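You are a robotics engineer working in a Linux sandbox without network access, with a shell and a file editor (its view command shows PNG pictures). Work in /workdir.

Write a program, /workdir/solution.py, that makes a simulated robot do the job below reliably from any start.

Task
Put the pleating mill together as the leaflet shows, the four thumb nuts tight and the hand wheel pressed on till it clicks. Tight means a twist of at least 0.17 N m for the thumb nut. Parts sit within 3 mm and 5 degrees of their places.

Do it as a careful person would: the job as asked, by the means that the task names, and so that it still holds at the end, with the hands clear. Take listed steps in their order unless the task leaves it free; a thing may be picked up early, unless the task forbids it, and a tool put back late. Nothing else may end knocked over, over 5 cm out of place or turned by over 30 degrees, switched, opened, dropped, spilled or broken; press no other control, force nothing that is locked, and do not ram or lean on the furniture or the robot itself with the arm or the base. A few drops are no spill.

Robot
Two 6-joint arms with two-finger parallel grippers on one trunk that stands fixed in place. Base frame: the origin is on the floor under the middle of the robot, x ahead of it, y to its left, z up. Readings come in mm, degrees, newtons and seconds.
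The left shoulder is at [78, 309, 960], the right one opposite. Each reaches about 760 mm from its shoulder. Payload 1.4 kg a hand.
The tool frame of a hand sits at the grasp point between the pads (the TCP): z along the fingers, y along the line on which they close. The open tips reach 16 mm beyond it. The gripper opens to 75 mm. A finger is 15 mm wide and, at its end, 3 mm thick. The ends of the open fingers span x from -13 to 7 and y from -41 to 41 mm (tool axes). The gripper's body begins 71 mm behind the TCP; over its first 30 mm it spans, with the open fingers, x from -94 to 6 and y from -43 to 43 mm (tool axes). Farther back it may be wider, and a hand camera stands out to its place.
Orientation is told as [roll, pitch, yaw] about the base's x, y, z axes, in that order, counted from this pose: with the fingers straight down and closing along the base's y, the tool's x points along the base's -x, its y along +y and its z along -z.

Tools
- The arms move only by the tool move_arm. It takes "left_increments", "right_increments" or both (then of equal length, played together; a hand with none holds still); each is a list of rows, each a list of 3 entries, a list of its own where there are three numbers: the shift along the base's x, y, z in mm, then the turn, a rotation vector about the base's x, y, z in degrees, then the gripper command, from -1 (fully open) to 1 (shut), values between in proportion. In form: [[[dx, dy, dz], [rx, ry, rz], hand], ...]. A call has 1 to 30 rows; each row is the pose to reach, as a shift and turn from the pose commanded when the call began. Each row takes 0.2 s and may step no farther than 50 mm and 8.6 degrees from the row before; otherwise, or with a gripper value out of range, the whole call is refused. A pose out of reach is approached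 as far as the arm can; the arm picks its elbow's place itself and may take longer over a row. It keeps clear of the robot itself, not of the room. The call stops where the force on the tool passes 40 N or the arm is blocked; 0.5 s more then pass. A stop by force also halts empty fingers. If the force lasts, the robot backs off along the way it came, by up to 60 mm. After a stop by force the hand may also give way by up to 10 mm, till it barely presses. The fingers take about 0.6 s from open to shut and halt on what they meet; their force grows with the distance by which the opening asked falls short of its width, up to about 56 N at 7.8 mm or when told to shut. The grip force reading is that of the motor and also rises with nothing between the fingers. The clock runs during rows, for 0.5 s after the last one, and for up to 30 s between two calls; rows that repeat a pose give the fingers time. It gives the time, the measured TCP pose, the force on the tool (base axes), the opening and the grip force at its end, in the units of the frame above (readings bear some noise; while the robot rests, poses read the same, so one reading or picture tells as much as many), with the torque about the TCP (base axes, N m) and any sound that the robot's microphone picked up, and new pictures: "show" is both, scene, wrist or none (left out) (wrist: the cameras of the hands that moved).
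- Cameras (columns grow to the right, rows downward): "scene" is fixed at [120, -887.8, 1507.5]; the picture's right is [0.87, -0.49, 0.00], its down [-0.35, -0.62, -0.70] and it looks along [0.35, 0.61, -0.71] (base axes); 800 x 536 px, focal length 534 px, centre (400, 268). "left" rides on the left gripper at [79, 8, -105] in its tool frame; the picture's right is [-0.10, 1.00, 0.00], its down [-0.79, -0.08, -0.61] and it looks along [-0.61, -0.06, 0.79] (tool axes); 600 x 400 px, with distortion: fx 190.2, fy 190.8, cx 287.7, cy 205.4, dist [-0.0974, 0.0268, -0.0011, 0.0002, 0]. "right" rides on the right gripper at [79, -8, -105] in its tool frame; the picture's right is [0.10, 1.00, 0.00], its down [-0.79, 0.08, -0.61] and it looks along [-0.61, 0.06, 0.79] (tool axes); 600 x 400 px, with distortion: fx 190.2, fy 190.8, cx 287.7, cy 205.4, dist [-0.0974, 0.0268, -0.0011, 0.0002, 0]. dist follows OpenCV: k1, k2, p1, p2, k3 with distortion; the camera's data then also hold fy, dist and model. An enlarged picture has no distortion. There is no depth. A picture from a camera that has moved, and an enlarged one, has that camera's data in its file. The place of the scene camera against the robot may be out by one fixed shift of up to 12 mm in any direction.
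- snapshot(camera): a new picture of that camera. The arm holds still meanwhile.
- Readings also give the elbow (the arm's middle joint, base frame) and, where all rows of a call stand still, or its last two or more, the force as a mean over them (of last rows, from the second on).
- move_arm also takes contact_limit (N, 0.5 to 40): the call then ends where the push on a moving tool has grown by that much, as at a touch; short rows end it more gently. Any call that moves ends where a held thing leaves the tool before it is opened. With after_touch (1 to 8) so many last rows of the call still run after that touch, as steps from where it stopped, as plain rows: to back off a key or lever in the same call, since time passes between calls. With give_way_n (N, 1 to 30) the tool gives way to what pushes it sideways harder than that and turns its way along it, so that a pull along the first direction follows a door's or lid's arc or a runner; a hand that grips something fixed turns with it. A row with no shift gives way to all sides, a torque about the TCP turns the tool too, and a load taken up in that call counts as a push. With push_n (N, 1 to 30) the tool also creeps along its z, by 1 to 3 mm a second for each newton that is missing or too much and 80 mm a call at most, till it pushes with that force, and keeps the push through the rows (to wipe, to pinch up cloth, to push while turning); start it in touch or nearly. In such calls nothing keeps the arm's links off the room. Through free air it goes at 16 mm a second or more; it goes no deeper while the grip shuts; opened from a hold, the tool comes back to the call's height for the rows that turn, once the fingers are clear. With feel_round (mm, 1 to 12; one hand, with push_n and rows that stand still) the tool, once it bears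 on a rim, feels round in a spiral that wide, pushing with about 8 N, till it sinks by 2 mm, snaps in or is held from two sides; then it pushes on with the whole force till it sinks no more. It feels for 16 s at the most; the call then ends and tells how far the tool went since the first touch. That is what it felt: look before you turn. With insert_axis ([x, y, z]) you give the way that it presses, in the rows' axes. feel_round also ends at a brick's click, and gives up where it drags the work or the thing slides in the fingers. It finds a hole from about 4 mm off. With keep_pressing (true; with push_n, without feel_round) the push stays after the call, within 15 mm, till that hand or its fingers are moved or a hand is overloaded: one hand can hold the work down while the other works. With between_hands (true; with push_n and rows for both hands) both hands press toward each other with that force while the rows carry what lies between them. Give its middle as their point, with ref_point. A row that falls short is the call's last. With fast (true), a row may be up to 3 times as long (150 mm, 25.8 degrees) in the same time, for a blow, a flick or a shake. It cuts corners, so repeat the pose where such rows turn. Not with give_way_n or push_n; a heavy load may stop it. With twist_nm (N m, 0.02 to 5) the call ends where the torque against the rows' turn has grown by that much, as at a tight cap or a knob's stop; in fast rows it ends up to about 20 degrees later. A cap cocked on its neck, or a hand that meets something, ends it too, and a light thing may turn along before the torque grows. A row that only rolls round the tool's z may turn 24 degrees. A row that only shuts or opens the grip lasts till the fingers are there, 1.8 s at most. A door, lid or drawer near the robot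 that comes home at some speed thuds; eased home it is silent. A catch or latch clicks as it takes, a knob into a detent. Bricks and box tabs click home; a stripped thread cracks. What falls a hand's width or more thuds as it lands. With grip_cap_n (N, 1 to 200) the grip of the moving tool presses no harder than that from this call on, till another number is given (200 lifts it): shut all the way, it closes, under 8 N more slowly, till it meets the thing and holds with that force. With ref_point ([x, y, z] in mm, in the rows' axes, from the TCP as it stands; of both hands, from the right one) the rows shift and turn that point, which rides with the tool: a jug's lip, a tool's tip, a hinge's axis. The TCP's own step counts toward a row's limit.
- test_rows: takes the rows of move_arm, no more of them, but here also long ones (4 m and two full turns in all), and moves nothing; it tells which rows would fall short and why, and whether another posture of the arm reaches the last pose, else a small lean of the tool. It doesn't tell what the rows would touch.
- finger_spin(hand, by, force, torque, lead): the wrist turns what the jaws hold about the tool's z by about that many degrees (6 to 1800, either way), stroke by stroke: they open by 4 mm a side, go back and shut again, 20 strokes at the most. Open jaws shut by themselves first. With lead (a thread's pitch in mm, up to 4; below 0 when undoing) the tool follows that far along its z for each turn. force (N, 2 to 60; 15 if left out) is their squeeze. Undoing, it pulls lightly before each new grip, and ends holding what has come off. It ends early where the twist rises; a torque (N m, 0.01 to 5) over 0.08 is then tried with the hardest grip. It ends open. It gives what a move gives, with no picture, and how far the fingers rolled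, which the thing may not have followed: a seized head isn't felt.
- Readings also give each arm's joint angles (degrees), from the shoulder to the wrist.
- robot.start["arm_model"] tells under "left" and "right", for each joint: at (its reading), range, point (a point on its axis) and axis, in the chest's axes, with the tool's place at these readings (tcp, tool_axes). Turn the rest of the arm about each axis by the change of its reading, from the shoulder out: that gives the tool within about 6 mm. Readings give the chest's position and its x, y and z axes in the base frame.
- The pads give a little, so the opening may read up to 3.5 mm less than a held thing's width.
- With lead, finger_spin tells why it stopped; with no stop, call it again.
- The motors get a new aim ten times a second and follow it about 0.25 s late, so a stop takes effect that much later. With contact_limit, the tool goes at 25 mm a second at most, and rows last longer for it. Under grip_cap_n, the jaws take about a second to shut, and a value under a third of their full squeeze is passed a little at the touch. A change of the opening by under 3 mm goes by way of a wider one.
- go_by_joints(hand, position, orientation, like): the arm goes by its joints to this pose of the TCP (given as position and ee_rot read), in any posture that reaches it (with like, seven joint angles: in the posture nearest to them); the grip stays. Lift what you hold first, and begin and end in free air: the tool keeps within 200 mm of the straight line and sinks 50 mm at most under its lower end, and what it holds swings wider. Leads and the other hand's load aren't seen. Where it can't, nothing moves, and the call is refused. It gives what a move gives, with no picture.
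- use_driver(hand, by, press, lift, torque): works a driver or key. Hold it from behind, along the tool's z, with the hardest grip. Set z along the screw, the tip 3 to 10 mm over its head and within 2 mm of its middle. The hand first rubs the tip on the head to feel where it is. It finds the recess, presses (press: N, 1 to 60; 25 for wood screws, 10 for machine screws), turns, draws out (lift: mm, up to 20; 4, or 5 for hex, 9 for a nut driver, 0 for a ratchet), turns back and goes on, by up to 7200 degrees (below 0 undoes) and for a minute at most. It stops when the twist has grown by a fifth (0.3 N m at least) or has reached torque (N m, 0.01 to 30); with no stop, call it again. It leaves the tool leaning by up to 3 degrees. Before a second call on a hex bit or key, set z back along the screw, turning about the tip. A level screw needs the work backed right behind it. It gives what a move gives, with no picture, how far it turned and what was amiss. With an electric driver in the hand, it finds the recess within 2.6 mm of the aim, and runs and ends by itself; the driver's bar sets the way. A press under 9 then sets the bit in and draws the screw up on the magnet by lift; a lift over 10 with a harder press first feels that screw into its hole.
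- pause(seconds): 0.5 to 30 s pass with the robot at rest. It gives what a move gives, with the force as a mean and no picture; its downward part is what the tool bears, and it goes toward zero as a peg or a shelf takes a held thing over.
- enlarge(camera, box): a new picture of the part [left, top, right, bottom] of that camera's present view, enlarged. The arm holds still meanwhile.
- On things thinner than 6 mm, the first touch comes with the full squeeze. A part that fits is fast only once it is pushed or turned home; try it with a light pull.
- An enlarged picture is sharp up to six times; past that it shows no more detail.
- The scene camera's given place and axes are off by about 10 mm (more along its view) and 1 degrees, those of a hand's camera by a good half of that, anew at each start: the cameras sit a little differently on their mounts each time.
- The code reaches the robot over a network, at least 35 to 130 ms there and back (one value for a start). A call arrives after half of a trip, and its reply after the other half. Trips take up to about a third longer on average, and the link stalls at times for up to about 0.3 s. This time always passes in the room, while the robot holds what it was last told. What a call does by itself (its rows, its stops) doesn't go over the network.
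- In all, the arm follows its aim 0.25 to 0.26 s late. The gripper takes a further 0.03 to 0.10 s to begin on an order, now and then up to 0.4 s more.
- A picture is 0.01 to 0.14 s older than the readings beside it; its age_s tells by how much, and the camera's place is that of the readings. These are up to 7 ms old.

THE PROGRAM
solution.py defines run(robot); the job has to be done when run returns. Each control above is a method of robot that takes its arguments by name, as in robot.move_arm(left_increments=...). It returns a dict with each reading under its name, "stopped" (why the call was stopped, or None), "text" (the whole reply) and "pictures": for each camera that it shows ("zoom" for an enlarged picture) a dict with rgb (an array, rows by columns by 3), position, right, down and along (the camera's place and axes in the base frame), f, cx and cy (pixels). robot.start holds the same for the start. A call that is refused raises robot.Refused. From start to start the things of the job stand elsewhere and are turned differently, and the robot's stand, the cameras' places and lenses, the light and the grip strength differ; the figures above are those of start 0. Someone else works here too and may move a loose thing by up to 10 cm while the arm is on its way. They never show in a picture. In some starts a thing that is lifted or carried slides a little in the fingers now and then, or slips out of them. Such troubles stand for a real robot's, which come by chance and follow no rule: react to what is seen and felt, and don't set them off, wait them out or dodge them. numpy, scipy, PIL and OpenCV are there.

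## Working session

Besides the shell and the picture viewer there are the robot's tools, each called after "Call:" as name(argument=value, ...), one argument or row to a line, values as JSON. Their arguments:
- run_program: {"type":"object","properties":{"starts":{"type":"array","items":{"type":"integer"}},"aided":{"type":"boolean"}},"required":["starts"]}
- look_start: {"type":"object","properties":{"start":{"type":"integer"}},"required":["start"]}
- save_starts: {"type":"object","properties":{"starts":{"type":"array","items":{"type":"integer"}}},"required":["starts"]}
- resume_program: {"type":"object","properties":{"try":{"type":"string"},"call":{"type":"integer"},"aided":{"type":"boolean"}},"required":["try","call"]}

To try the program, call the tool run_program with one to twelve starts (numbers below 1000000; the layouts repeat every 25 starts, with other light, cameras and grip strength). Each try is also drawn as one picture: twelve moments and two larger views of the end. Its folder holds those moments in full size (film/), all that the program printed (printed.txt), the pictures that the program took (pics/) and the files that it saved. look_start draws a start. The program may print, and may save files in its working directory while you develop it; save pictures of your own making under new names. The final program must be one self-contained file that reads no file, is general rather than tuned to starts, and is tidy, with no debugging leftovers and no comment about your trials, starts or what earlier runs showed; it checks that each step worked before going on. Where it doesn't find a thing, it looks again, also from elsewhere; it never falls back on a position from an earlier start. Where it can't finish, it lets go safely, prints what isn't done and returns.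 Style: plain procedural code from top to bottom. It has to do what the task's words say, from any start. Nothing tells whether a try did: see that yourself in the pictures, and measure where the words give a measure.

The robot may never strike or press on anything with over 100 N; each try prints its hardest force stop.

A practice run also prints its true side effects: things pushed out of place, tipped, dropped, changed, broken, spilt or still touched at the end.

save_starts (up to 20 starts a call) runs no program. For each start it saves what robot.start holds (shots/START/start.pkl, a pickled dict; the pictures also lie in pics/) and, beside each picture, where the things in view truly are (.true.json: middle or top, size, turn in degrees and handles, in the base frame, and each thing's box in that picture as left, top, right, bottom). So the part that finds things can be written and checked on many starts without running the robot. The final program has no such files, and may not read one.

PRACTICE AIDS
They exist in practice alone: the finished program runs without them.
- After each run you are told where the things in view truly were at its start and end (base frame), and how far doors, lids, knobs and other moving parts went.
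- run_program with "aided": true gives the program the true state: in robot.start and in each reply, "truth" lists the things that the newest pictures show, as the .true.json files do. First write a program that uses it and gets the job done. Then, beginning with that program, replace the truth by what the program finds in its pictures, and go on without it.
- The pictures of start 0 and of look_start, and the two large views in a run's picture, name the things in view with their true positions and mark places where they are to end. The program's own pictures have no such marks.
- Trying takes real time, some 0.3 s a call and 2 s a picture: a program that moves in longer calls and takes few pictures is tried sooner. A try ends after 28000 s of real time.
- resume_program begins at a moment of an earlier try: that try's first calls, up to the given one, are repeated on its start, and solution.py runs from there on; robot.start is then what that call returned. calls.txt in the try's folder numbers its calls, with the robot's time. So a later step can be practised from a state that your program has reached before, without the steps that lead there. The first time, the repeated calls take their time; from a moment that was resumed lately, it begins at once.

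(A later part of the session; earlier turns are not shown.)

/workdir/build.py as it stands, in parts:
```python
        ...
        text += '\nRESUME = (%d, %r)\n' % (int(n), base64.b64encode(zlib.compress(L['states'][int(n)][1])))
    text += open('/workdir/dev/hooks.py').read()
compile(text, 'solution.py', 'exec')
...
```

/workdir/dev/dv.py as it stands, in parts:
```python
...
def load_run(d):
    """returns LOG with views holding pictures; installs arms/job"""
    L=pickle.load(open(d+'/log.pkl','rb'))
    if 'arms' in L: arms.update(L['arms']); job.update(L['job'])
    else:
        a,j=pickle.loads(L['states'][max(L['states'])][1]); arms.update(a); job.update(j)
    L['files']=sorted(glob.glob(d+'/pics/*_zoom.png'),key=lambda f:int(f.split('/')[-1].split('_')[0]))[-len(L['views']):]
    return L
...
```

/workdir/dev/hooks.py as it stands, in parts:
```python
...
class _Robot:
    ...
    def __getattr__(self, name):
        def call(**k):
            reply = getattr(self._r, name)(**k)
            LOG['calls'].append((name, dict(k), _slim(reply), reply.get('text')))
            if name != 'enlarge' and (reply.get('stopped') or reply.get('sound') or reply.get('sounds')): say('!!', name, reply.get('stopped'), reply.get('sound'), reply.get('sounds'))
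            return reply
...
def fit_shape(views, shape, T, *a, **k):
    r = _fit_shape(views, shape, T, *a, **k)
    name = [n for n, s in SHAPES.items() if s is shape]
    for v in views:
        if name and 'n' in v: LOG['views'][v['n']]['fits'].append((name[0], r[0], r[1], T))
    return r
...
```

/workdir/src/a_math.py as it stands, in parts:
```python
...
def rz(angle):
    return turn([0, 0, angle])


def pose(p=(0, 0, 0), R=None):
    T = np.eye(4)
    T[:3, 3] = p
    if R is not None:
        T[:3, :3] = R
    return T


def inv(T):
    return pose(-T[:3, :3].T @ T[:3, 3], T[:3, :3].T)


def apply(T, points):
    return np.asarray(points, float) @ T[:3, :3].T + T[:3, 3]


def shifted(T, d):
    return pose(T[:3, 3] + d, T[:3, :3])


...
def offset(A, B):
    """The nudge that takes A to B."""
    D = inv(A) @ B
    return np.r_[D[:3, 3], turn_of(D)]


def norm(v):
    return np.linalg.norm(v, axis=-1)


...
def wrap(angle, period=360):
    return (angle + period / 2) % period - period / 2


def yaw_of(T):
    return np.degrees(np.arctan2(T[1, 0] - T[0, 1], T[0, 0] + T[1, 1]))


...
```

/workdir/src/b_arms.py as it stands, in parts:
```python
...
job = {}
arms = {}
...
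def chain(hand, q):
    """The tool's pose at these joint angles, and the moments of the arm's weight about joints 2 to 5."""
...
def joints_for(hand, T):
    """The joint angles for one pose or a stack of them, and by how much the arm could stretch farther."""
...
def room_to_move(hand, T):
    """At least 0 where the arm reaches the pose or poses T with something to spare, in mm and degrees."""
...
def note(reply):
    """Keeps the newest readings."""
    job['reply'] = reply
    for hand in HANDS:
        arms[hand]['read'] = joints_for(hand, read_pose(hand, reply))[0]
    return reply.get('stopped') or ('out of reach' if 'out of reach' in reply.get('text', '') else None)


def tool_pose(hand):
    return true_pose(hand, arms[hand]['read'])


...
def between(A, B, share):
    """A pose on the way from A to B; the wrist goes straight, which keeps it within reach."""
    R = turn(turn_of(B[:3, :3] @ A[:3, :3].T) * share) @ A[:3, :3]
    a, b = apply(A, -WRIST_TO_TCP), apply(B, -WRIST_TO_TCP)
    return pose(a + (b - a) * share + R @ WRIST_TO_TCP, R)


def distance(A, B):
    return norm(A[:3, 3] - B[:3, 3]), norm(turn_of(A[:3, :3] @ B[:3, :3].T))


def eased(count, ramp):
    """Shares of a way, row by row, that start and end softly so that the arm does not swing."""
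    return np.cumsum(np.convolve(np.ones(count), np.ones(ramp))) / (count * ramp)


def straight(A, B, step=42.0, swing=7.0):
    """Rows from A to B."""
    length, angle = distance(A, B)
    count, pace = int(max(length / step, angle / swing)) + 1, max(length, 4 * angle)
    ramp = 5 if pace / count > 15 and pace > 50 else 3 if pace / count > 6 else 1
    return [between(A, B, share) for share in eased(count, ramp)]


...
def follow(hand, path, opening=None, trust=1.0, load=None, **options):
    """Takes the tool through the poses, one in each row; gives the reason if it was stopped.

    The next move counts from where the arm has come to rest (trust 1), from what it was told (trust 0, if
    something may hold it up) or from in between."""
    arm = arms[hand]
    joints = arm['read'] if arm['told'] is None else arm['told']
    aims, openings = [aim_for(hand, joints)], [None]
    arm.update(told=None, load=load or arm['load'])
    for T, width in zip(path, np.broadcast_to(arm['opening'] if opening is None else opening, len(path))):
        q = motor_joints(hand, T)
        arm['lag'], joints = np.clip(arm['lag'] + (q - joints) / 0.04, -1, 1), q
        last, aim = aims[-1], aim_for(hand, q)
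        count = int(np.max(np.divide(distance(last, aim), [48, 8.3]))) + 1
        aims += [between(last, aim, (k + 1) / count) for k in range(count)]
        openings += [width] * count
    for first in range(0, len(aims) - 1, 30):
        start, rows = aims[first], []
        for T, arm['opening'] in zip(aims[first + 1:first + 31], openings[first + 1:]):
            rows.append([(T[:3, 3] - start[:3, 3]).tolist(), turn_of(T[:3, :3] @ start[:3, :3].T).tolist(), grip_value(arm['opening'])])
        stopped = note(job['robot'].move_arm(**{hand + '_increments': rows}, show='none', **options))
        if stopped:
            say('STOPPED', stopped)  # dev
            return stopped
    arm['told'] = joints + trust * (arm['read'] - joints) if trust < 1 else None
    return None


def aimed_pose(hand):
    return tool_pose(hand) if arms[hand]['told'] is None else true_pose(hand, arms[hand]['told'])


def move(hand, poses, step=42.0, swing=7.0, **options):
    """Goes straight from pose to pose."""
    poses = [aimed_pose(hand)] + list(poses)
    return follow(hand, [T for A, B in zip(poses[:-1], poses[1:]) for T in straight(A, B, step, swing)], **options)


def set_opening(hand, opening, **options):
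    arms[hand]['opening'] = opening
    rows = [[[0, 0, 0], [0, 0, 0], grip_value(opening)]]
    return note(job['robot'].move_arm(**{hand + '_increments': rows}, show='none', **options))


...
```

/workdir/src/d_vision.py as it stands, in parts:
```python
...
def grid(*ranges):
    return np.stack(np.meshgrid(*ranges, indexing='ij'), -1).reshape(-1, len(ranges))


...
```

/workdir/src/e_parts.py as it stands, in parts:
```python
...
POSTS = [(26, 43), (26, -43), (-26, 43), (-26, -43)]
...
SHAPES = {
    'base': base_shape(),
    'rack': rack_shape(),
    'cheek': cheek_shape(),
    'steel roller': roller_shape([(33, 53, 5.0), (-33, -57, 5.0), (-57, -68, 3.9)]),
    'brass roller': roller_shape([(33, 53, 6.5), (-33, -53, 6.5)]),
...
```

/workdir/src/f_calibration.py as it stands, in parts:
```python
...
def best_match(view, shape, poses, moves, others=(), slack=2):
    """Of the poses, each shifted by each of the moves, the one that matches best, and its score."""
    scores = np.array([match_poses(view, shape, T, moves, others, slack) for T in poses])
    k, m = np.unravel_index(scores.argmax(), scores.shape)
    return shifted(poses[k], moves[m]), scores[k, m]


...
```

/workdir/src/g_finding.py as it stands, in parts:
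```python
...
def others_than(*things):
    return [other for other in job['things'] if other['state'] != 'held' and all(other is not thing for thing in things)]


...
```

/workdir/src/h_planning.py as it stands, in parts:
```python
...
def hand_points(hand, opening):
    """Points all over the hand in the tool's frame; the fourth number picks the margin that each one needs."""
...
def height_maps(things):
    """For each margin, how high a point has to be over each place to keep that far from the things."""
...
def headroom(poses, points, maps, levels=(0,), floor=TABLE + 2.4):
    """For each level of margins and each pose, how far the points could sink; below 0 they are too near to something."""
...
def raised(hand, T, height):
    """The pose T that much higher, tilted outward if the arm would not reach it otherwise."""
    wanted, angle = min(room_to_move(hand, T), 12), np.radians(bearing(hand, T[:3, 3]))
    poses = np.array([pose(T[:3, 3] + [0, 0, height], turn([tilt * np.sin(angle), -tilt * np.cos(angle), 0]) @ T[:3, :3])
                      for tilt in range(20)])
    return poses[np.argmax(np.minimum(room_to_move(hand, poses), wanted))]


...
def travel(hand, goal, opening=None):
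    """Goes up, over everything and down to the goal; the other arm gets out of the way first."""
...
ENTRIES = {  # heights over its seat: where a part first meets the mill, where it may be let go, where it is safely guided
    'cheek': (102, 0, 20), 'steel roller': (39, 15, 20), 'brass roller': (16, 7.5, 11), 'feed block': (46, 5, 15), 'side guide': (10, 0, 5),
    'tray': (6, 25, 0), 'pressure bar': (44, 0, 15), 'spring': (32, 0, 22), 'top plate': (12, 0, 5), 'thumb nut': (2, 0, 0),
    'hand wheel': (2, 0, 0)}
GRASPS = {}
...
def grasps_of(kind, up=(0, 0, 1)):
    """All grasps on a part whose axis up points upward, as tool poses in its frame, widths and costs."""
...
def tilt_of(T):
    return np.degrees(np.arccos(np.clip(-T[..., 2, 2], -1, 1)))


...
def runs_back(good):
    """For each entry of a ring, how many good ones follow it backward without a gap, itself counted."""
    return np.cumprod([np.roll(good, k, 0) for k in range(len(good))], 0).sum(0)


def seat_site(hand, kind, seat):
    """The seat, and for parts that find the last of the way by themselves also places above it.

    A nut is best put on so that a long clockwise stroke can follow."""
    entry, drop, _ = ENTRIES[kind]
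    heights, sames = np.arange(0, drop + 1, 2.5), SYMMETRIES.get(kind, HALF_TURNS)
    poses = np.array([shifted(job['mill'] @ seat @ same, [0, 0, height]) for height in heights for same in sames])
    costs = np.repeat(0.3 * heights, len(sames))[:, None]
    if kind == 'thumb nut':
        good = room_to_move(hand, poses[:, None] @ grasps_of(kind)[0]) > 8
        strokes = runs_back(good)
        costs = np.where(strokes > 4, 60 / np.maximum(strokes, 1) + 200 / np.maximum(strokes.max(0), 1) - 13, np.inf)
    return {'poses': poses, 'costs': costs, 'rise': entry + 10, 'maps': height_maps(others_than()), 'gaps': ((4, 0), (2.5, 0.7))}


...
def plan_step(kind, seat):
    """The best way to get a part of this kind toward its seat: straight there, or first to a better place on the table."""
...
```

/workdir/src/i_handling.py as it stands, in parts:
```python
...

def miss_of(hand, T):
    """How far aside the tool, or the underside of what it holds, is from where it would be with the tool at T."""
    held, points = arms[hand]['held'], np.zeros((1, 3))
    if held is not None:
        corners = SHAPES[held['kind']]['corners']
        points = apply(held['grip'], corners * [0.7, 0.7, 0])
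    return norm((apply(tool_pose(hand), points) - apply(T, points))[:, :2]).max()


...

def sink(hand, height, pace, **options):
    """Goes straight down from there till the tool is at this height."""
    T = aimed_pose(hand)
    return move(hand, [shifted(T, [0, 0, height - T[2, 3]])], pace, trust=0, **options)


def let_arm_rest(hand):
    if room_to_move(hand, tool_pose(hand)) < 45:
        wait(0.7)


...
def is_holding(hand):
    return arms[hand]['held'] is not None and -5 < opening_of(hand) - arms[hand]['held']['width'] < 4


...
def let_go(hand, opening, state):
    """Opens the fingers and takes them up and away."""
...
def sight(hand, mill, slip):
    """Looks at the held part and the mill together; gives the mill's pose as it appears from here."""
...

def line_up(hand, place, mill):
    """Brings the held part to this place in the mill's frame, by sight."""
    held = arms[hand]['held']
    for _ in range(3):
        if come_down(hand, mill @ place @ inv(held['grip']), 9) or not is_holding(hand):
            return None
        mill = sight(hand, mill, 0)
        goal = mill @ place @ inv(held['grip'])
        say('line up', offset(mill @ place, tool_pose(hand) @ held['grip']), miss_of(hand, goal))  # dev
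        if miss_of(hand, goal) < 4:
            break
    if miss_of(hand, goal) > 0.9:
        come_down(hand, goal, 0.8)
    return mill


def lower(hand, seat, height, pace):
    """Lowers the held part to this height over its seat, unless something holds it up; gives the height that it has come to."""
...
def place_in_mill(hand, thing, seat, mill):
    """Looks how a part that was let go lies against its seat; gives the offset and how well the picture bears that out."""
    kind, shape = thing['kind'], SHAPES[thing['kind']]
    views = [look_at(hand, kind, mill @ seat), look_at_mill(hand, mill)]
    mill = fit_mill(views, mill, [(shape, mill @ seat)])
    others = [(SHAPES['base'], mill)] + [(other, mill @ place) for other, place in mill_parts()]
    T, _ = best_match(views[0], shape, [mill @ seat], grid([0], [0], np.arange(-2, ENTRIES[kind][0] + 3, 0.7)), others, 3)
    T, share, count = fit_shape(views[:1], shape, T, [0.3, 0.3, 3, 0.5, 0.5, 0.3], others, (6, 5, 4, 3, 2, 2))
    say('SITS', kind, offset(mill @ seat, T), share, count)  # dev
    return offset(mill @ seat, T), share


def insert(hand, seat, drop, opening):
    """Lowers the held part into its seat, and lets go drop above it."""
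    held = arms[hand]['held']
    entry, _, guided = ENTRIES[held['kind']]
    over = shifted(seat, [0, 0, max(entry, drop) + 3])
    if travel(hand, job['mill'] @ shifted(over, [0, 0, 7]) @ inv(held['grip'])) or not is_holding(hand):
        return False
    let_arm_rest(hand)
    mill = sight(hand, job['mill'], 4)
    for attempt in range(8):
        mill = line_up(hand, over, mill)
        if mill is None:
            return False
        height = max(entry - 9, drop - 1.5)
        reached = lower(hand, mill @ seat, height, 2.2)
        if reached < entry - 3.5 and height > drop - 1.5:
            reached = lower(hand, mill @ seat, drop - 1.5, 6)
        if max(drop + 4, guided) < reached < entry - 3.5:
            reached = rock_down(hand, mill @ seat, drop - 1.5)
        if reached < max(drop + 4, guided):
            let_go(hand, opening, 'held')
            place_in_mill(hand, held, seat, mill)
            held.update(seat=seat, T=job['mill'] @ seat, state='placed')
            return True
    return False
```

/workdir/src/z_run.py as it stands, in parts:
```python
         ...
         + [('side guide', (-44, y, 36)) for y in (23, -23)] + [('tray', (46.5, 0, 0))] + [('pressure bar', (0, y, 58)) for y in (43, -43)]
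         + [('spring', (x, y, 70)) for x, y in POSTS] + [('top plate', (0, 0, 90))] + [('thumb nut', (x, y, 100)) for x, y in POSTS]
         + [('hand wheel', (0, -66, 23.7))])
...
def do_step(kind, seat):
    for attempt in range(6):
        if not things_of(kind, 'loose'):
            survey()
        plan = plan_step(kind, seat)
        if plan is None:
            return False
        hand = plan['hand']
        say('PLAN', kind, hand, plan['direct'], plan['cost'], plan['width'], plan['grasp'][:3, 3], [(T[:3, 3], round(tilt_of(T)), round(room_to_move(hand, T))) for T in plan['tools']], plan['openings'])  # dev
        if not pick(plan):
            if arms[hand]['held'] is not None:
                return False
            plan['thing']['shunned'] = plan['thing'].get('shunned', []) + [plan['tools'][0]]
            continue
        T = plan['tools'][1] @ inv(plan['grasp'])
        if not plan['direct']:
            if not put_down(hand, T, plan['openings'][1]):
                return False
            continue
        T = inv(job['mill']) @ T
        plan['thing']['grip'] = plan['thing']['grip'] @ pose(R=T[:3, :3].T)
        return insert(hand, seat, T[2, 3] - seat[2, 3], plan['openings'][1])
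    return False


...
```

```bash
cd /workdir; python - <<'E'
p='/workdir/dev/hooks.py'; s=open(p).read()
s=s.replace("reply.get('sound') or reply.get('sounds')): say('!!', name, reply.get('stopped'), reply.get('sound'), reply.get('sounds'))","reply.get('heard')): say('!!', name, reply.get('stopped'), reply.get('heard'))")
open(p,'w').write(s)

p='/workdir/src/b_arms.py'; s=open(p).read()
s=s.replace("count = int(np.max(np.divide(distance(last, aim), [48, 8.3]))) + 1","count = int(np.max(np.divide(distance(last, aim), [48, 8.3])) / (3 if options.get('fast') else 1)) + 1")
s=s.replace("""    job['reply'] = reply
    for hand""","""    job['reply'], job['heard'] = reply, job.get('heard', '') + str(reply.get('heard') or '')
    for hand""")
open(p,'w').write(s)

p='/workdir/src/h_planning.py'; s=open(p).read()
s=s.replace("""    return {'poses': poses, 'costs': costs, 'rise': entry + 10,""","""    if kind == 'hand wheel':
        costs = costs + 30 * (grasps_of(kind)[0][:, 1, 0] > -0.3) - 8
    return {'poses': poses, 'costs': costs, 'rise': entry + 10,""")
s=s.replace("A nut is best put on so that a long clockwise stroke can follow.","A nut is best put on so that a long clockwise stroke can follow, and the wheel with the camera facing it.")
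s=s.replace("""'thumb nut': (2, 0, 0),
    'hand wheel': (2, 0, 0)}""","""'thumb nut': (2, 0, 0),
    'hand wheel': (11, 0, 0)}""")
open(p,'w').write(s)

p='/workdir/src/i_handling.py'; s=open(p).read()
i=s.index('def miss_of'); j=s.index('def sink')
s=s[:i]+'''UP = np.array([0, 0, 1.0])


def miss_of(hand, T, out=UP):
    """How far the tool, or the underside of what it holds, is aside of the line along out on which it would be with the tool at T."""
    held, points = arms[hand]['held'], np.zeros((1, 3))
    if held is not None:
        corners = SHAPES[held['kind']]['corners']
        points = apply(held['grip'], corners * [0.7, 0.7, 0])
    return norm(np.cross(apply(tool_pose(hand), points) - apply(T, points), out)).max()


def come_down(hand, T, tolerance, out=UP):
    """Comes to T from above and always from the same side, so that friction and play act alike each time.

    The joints stick and slip, so it tries till the readings are near enough."""
    above = shifted(raised(hand, T, 7), out * [7, 7, 0])
    above = chain(hand, joints_for(hand, above)[0] + np.array([0.55, 0, 0, 0, 0.5, 0.5]) * out[2])[0]
    for attempt in range(6):
        path = straight(aimed_pose(hand), above) + [between(above, T, share) for share in [0, *eased(3, 2)]]
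        stopped, along = follow(hand, path, trust=1 / (attempt + 1.3)), (tool_pose(hand) - T)[:3, 3] @ out
        say('  down', (tool_pose(hand) - T)[:3, 3], miss_of(hand, T, out))  # dev
        if stopped or miss_of(hand, T, out) < tolerance * (1 + 0.15 * attempt) and abs(along) < max(1.8 + 0.3 * attempt, tolerance / 2):
            break
    arms[hand]['told'] = None
    return stopped


'''+s[j:]
s=s.replace('''def line_up(hand, place, mill):''','''def line_up(hand, place, mill, out=UP):''')
s=s.replace("inv(held['grip']), 9) or not is_holding(hand):\n            return None","inv(held['grip']), 9, out) or not is_holding(hand):\n            return None")
s=s.replace("tool_pose(hand) @ held['grip']), miss_of(hand, goal))","tool_pose(hand) @ held['grip']), miss_of(hand, goal, out))").replace("if miss_of(hand, goal) < 4:","if miss_of(hand, goal, out) < 4:").replace("if miss_of(hand, goal) > 0.9:\n        come_down(hand, goal, 0.8)","if miss_of(hand, goal, out) > 0.9:\n        come_down(hand, goal, 0.8, out)")
open(p,'w').write(s)
E
cat > src/j_fastening.py <<'E'
# ---------------------------------------------------------------- the nuts and the wheel
# The arms do not reach every post with the fingers upright, so the leaning hand swings round the nut's axis.

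NUT_TRAVEL, NUT_PITCH, NUT_OPENING = 6.6, 1.25, 37.0


def stroke_range(hand, nut, grasp):
    """The first and the last yaw of the longest clockwise stroke that the hand can make round the nut."""
    yaws = np.arange(-180, 180, 4.0)
    tools = np.array([nut @ pose(R=rz(yaw)) @ grasp for yaw in yaws])
    clear = headroom(tools + pose([0, 0, -NUT_TRAVEL]) - np.eye(4), hand_points(hand, NUT_OPENING), height_maps(others_than()))[0] > -2
    strokes = runs_back(clear & (room_to_move(hand, tools) > 8))
    first, length = yaws[strokes.argmax()], 4.0 * (strokes.max() - 1)
    return wrap(first - length / 2) + length / 2, wrap(first - length / 2) - length / 2


def swing_round(hand, nut, grasp, yaw, pace, **options):
    """Swings the hand round the nut's axis to this yaw of the nut."""
    start = yaw_of(aimed_pose(hand) @ inv(grasp))
    start = options.pop('middle') + wrap(start - options.pop('around'))
E
cat > src/j_fastening.py <<'E'
# ---------------------------------------------------------------- the nuts and the wheel
# The arms do not reach every post with the fingers upright, so the leaning hand swings round the nut's axis.

NUT_TRAVEL, NUT_PITCH, NUT_OPENING, TIGHT = 6.6, 1.25, 37.0, 0.17


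def stroke_of(hand, nut, grasp):
    """The longest stroke that the hand can make round the nut: the grasp in its middle, and how far it goes to either side."""
    tools = np.array([nut @ pose(R=rz(yaw)) @ grasp for yaw in range(0, 360, 4)])
    clear = headroom(tools - pose([0, 0, NUT_TRAVEL]) + np.eye(4), hand_points(hand, NUT_OPENING), height_maps(others_than()))[0] > -2
    strokes = runs_back(clear & (room_to_move(hand, tools) > 8))
    half = 2.0 * (strokes.max() - 1)
    return pose(R=rz(4 * strokes.argmax() - half)) @ grasp, half


def swing_round(hand, nut, grasp, yaw, pace=7.8, sink=0, **options):
    """Swings the hand round the nut's axis till the grasp is turned by yaw."""
    start = yaw_of(aimed_pose(hand) @ inv(grasp))
    path = [shifted(nut, [0, 0, -sink]) @ pose(R=rz(start + (yaw - start) * share)) @ grasp
            for share in eased(int(abs(yaw - start) / pace) + 1, 3 if pace < 8 else 4)]
    return follow(hand, path, fast=pace > 8, **options)


def twist_of(hand):
    return job['reply'][hand + '_wrist_torque'][2]


def start_nut(hand, seat):
    """Sets the held nut on the tip of its post and gives it a first stroke. Gives the mill's pose as it appears, or None."""
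    held = arms[hand]['held']
    tip = shifted(seat, [0, 0, NUT_TRAVEL])
    mill = approach(hand, shifted(tip, [0, 0, 12]))
    for attempt in range(8):
        mill = mill if mill is None else line_up(hand, shifted(tip, [0, 0, 5]), mill)
        if mill is None:
            return None
        lower(hand, mill @ tip, -4.5, 2.2)
        mill = sight(hand, mill, 0)
        miss = offset(mill @ tip, tool_pose(hand) @ held['grip'])
        say('ON', miss)  # dev
        if norm(miss[:2]) < 1.3 and miss[2] < 1.5:
            nut = pose((mill @ tip)[:3, 3])
            grasp, half = stroke_of(hand, nut, inv(nut) @ mill @ tip @ inv(held['grip']))
            swing_round(hand, nut, grasp, -half, sink=5, trust=0)
            follow(hand, [nut @ pose(R=rz(-half)) @ grasp] * 2)
            return mill
    return None


def screw_down(hand, thing, seat, grasp, mill):
    """Turns the nut stroke by stroke till it is down and takes twice the twist that counts as tight."""
    nut, height, unseen = pose((mill @ seat)[:3, 3]), NUT_TRAVEL, 0
    grasp, half = stroke_of(hand, shifted(nut, [0, 0, height]), grasp)
    advance = NUT_PITCH * half / 180
    say('stroke', half)  # dev
    for stroke in range(int((NUT_TRAVEL + 4) / max(advance, 0.15))):
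        pace = 7.8 if stroke < 2 else 15
        set_opening(hand, NUT_OPENING)
        arms[hand]['told'] = None
        swing_round(hand, shifted(nut, [0, 0, height]), grasp, half, pace)
        if stroke < 2 or stroke % 4 == 1 or unseen or height < 0:
            mill, miss, share = place_in_mill(hand, thing, seat, mill)
            unseen = (unseen + 1) * (share < 0.18)
            nut, height = pose((mill @ seat)[:3, 3]), height if unseen else miss[2]
        if unseen > 1:
            return False
        place = shifted(nut, [0, 0, height]) @ pose(R=rz(half)) @ grasp
        say('ready', offset(place, tool_pose(hand)))  # dev
        follow(hand, [place] * 2, trust=0)
        set_opening(hand, 12)
        stopped = swing_round(hand, shifted(nut, [0, 0, height]), grasp, -half, pace, sink=2, trust=0, twist_nm=2 * TIGHT)
        say('turned', height, yaw_of(tool_pose(hand) @ inv(grasp)), job['reply'][hand + '_wrist_torque'], job['reply'][hand + '_grasp_force'])  # dev
        height -= advance * (half - yaw_of(tool_pose(hand) @ inv(grasp))) / (2 * half)
        if stopped and height < 1.5:
            job['stops'] = job.get('stops', 0) + 1
            if job['stops'] > 2:
                return True
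    return False


def put_nut_on(hand, seat, grasp):
    thing = arms[hand]['held']
    mill = start_nut(hand, seat)
    if mill is None:
        return False
    arms[hand]['held'] = None
    done = screw_down(hand, thing, seat, grasp, mill)
    let_go(hand, NUT_OPENING, 'loose')
    place_in_mill(hand, thing, seat, mill)  # dev
    thing.update(seat=seat, T=job['mill'] @ seat, state='placed')
    return done


def press_wheel_on(hand, seat, opening):
    """Slides the held wheel onto the stub and presses harder and harder till it clicks."""
    held, entry, out = arms[hand]['held'], ENTRIES['hand wheel'][0], -job['mill'][:3, 1]
    mill = approach(hand, shifted(seat, [0, -entry - 12, 7]))
    for aside in ([0, 0], [0, 0], [0, 1.2], [0, -1.2], [1.2, 0], [-1.2, 0], [0, 2.2], [0, -2.2]):
        mill = mill if mill is None else line_up(hand, shifted(seat, [aside[0], -entry - 4, aside[1]]), mill, out)
        if mill is None:
            return False
        move(hand, [shifted(aimed_pose(hand), -out * (entry + 4))], 2.2, trust=0)
        mill = sight(hand, mill, 0)
        miss = offset(mill @ seat, tool_pose(hand) @ held['grip'])
        say('WHEEL', miss, job['reply'][hand + '_force'])  # dev
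        if miss[1] > 3 - entry and norm(miss[::2]) < 1.6:
            break
    else:
        return False
    job['heard'] = ''
    goal = shifted(tool_pose(hand), out * miss[1])
    for force in range(2, 31, 2):
        follow(hand, [goal] * 2, trust=0, load=(force * out, held['grip'][:3, 3]))
        say('press', force, offset(mill @ seat, tool_pose(hand) @ held['grip']), job['reply'][hand + '_force'], job['reply'][hand + '_wrist_torque'], job['heard'])  # dev
        if 'click' in job['heard']:
            break
    for rest in np.linspace(force, 0, 4)[1:]:
        follow(hand, [goal], trust=0, load=(rest * out, held['grip'][:3, 3]))
    let_go(hand, opening, 'held')
    place_in_mill(hand, held, seat, mill)
    held.update(seat=seat, T=job['mill'] @ seat, state='placed')
    return 'click' in job['heard']
E
python - <<'E'
p='/workdir/src/i_handling.py'; s=open(p).read()
s=s.replace('''def line_up(''','''def approach(hand, place):
    """Carries the held part to this place in the mill's frame; gives the mill's pose as it appears there, or None."""
    if travel(hand, job['mill'] @ place @ inv(arms[hand]['held']['grip'])) or not is_holding(hand):
        return None
    let_arm_rest(hand)
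    return sight(hand, job['mill'], 4)


def line_up(''')
s=s.replace('''    if travel(hand, job['mill'] @ shifted(over, [0, 0, 7]) @ inv(held['grip'])) or not is_holding(hand):
        return False
    let_arm_rest(hand)
    mill = sight(hand, job['mill'], 4)
    for attempt in range(8):
        mill = line_up(hand, over, mill)
''','''    mill = approach(hand, shifted(over, [0, 0, 7]))
    for attempt in range(8):
        mill = mill if mill is None else line_up(hand, over, mill)
''')
s=s.replace('''    T, _ = best_match(views[0], shape, [mill @ seat], grid([0], [0], np.arange(-2, ENTRIES[kind][0] + 3, 0.7)), others, 3)
    T, share, count = fit_shape(views[:1], shape, T, [0.3, 0.3, 3, 0.5, 0.5, 0.3], others, (6, 5, 4, 3, 2, 2))
''','''    out = np.array([0, -1, 0]) if kind == 'hand wheel' else UP
    T, _ = best_match(views[0], shape, [mill @ seat], np.outer(np.arange(-2, ENTRIES[kind][0] + 3, 0.7), mill[:3, :3] @ out), others, 3)
    T, share, count = fit_shape(views[:1], shape, T, [*0.3 + 2.7 * np.abs(out), 0.5, 0.5, 0.3], others, (6, 5, 4, 3, 2, 2))
''').replace("    return offset(mill @ seat, T), share\n","    return mill, offset(mill @ seat, T), share\n").replace("gives the offset and how well","gives the mill's pose, the offset and how well")
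open(p,'w').write(s)
p='/workdir/src/h_planning.py'; s=open(p).read()
s=s.replace("'thumb nut': (2, 0, 0)","'thumb nut': (8.3, 0, 0)")
open(p,'w').write(s)
p='/workdir/src/z_run.py'; s=open(p).read()
s=s.replace("('thumb nut', (x, y, 100))","('thumb nut', (x, y, 93.8))")
s=s.replace("""        return insert(hand, seat""","""        if kind == 'thumb nut':
            return put_nut_on(hand, seat, pose(R=T[:3, :3]) @ plan['grasp'])
        if kind == 'hand wheel':
            return press_wheel_on(hand, seat, plan['openings'][1])
        return insert(hand, seat""")
open(p,'w').write(s)
E
cat > dev/t_a.py <<'E'
exec(open('/workdir/dev/dv.py').read())
def say(*a): print(*a)
L=load_run('runs/025_start29')
for x,y in POSTS: job['things'].append({'kind':'thumb nut','state':'placed','seat':pose((x,y,93.8)),'T':job['mill']@pose((x,y,93.8))})
job['things']=[t for t in job['things'] if not (t['kind']=='thumb nut' and t['state']!='placed')]
t=time.time(); plan=plan_step('hand wheel',pose((0,-66,23.7)))
say('PLAN', plan['hand'], plan['direct'], plan['cost'], plan['width'], plan['grasp'], [(T[:3, 3], round(tilt_of(T))) for T in plan['tools']], plan['openings'],time.time()-t)
print(plan['tools'][1]); print(joints_for('right',plan['tools'][1]))
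E
python dev/t_a.py
```

```text
PLAN right True 5.394692786654699 40.6 [[  0.    -1.     0.     0.  ]
 [ -0.77  -0.     0.64 -10.28]
 [ -0.64  -0.    -0.77   4.76]
 [  0.     0.     0.     1.  ]] [(array([ 498.12, -223.54,  751.75]), 40), (array([505.72, -56.03, 759.35]), 41)] [np.float64(60.6), np.float64(48.6)] 2.1216375827789307
[[  0.13  -0.98   0.16 505.72]
 [ -0.77   0.     0.64 -56.03]
 [ -0.63  -0.21  -0.75 759.35]
 [  0.     0.     0.     1.  ]]
(array([ 22.46,  48.19,  94.61,   9.47,  57.84, -63.65]), np.float64(123.17599486179807))
```

```bash
cd /workdir && ls && wc -l src/*.py && cat build.py
```

```text
build.py
dev
ls_truth.py
pics
runs
shots
solution.py
src
start0
   84 src/a_math.py
  219 src/b_arms.py
   74 src/c_shapes.py
  176 src/d_vision.py
  192 src/e_parts.py
  197 src/f_calibration.py
  150 src/g_finding.py
  351 src/h_planning.py
  290 src/i_handling.py
  122 src/j_fastening.py
   81 src/z_run.py
 1936 total
"""python build.py [final] [stop=N] [from=RUNDIR:CALL] [extra dev files...] -> solution.py"""
import glob, sys, re, pickle, zlib, base64
final = 'final' in sys.argv
opts = dict(a.split('=') for a in sys.argv[1:] if '=' in a)
text = '\n\n'.join(open(f).read().strip('\n') + '\n' for f in sorted(glob.glob('/workdir/src/[a-z]_*.py')))
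if final:
    text = ''.join(l for l in text.splitlines(True) if not l.rstrip().endswith('# dev'))
else:
    text += '\nSTOP = %s\ndef resumed(): assemble()\n' % opts.get('stop', 99)
    for f in sys.argv[1:]:
        if '=' not in f: text += '\n\n' + open(f).read()
    if 'from' in opts:
        d, n = opts['from'].split(':')
        L = pickle.load(open(glob.glob('/workdir/runs/%s*/log.pkl' % d)[0], 'rb'))
        print({k: v[0] for k, v in L['states'].items()})
        text += '\nRESUME = (%d, %r)\n' % (int(n), base64.b64encode(zlib.compress(L['states'][int(n)][1])))
    text += open('/workdir/dev/hooks.py').read()
compile(text, 'solution.py', 'exec')
open('/workdir/solution.py', 'w').write(text)
print(len(text.splitlines()), 'lines')
```

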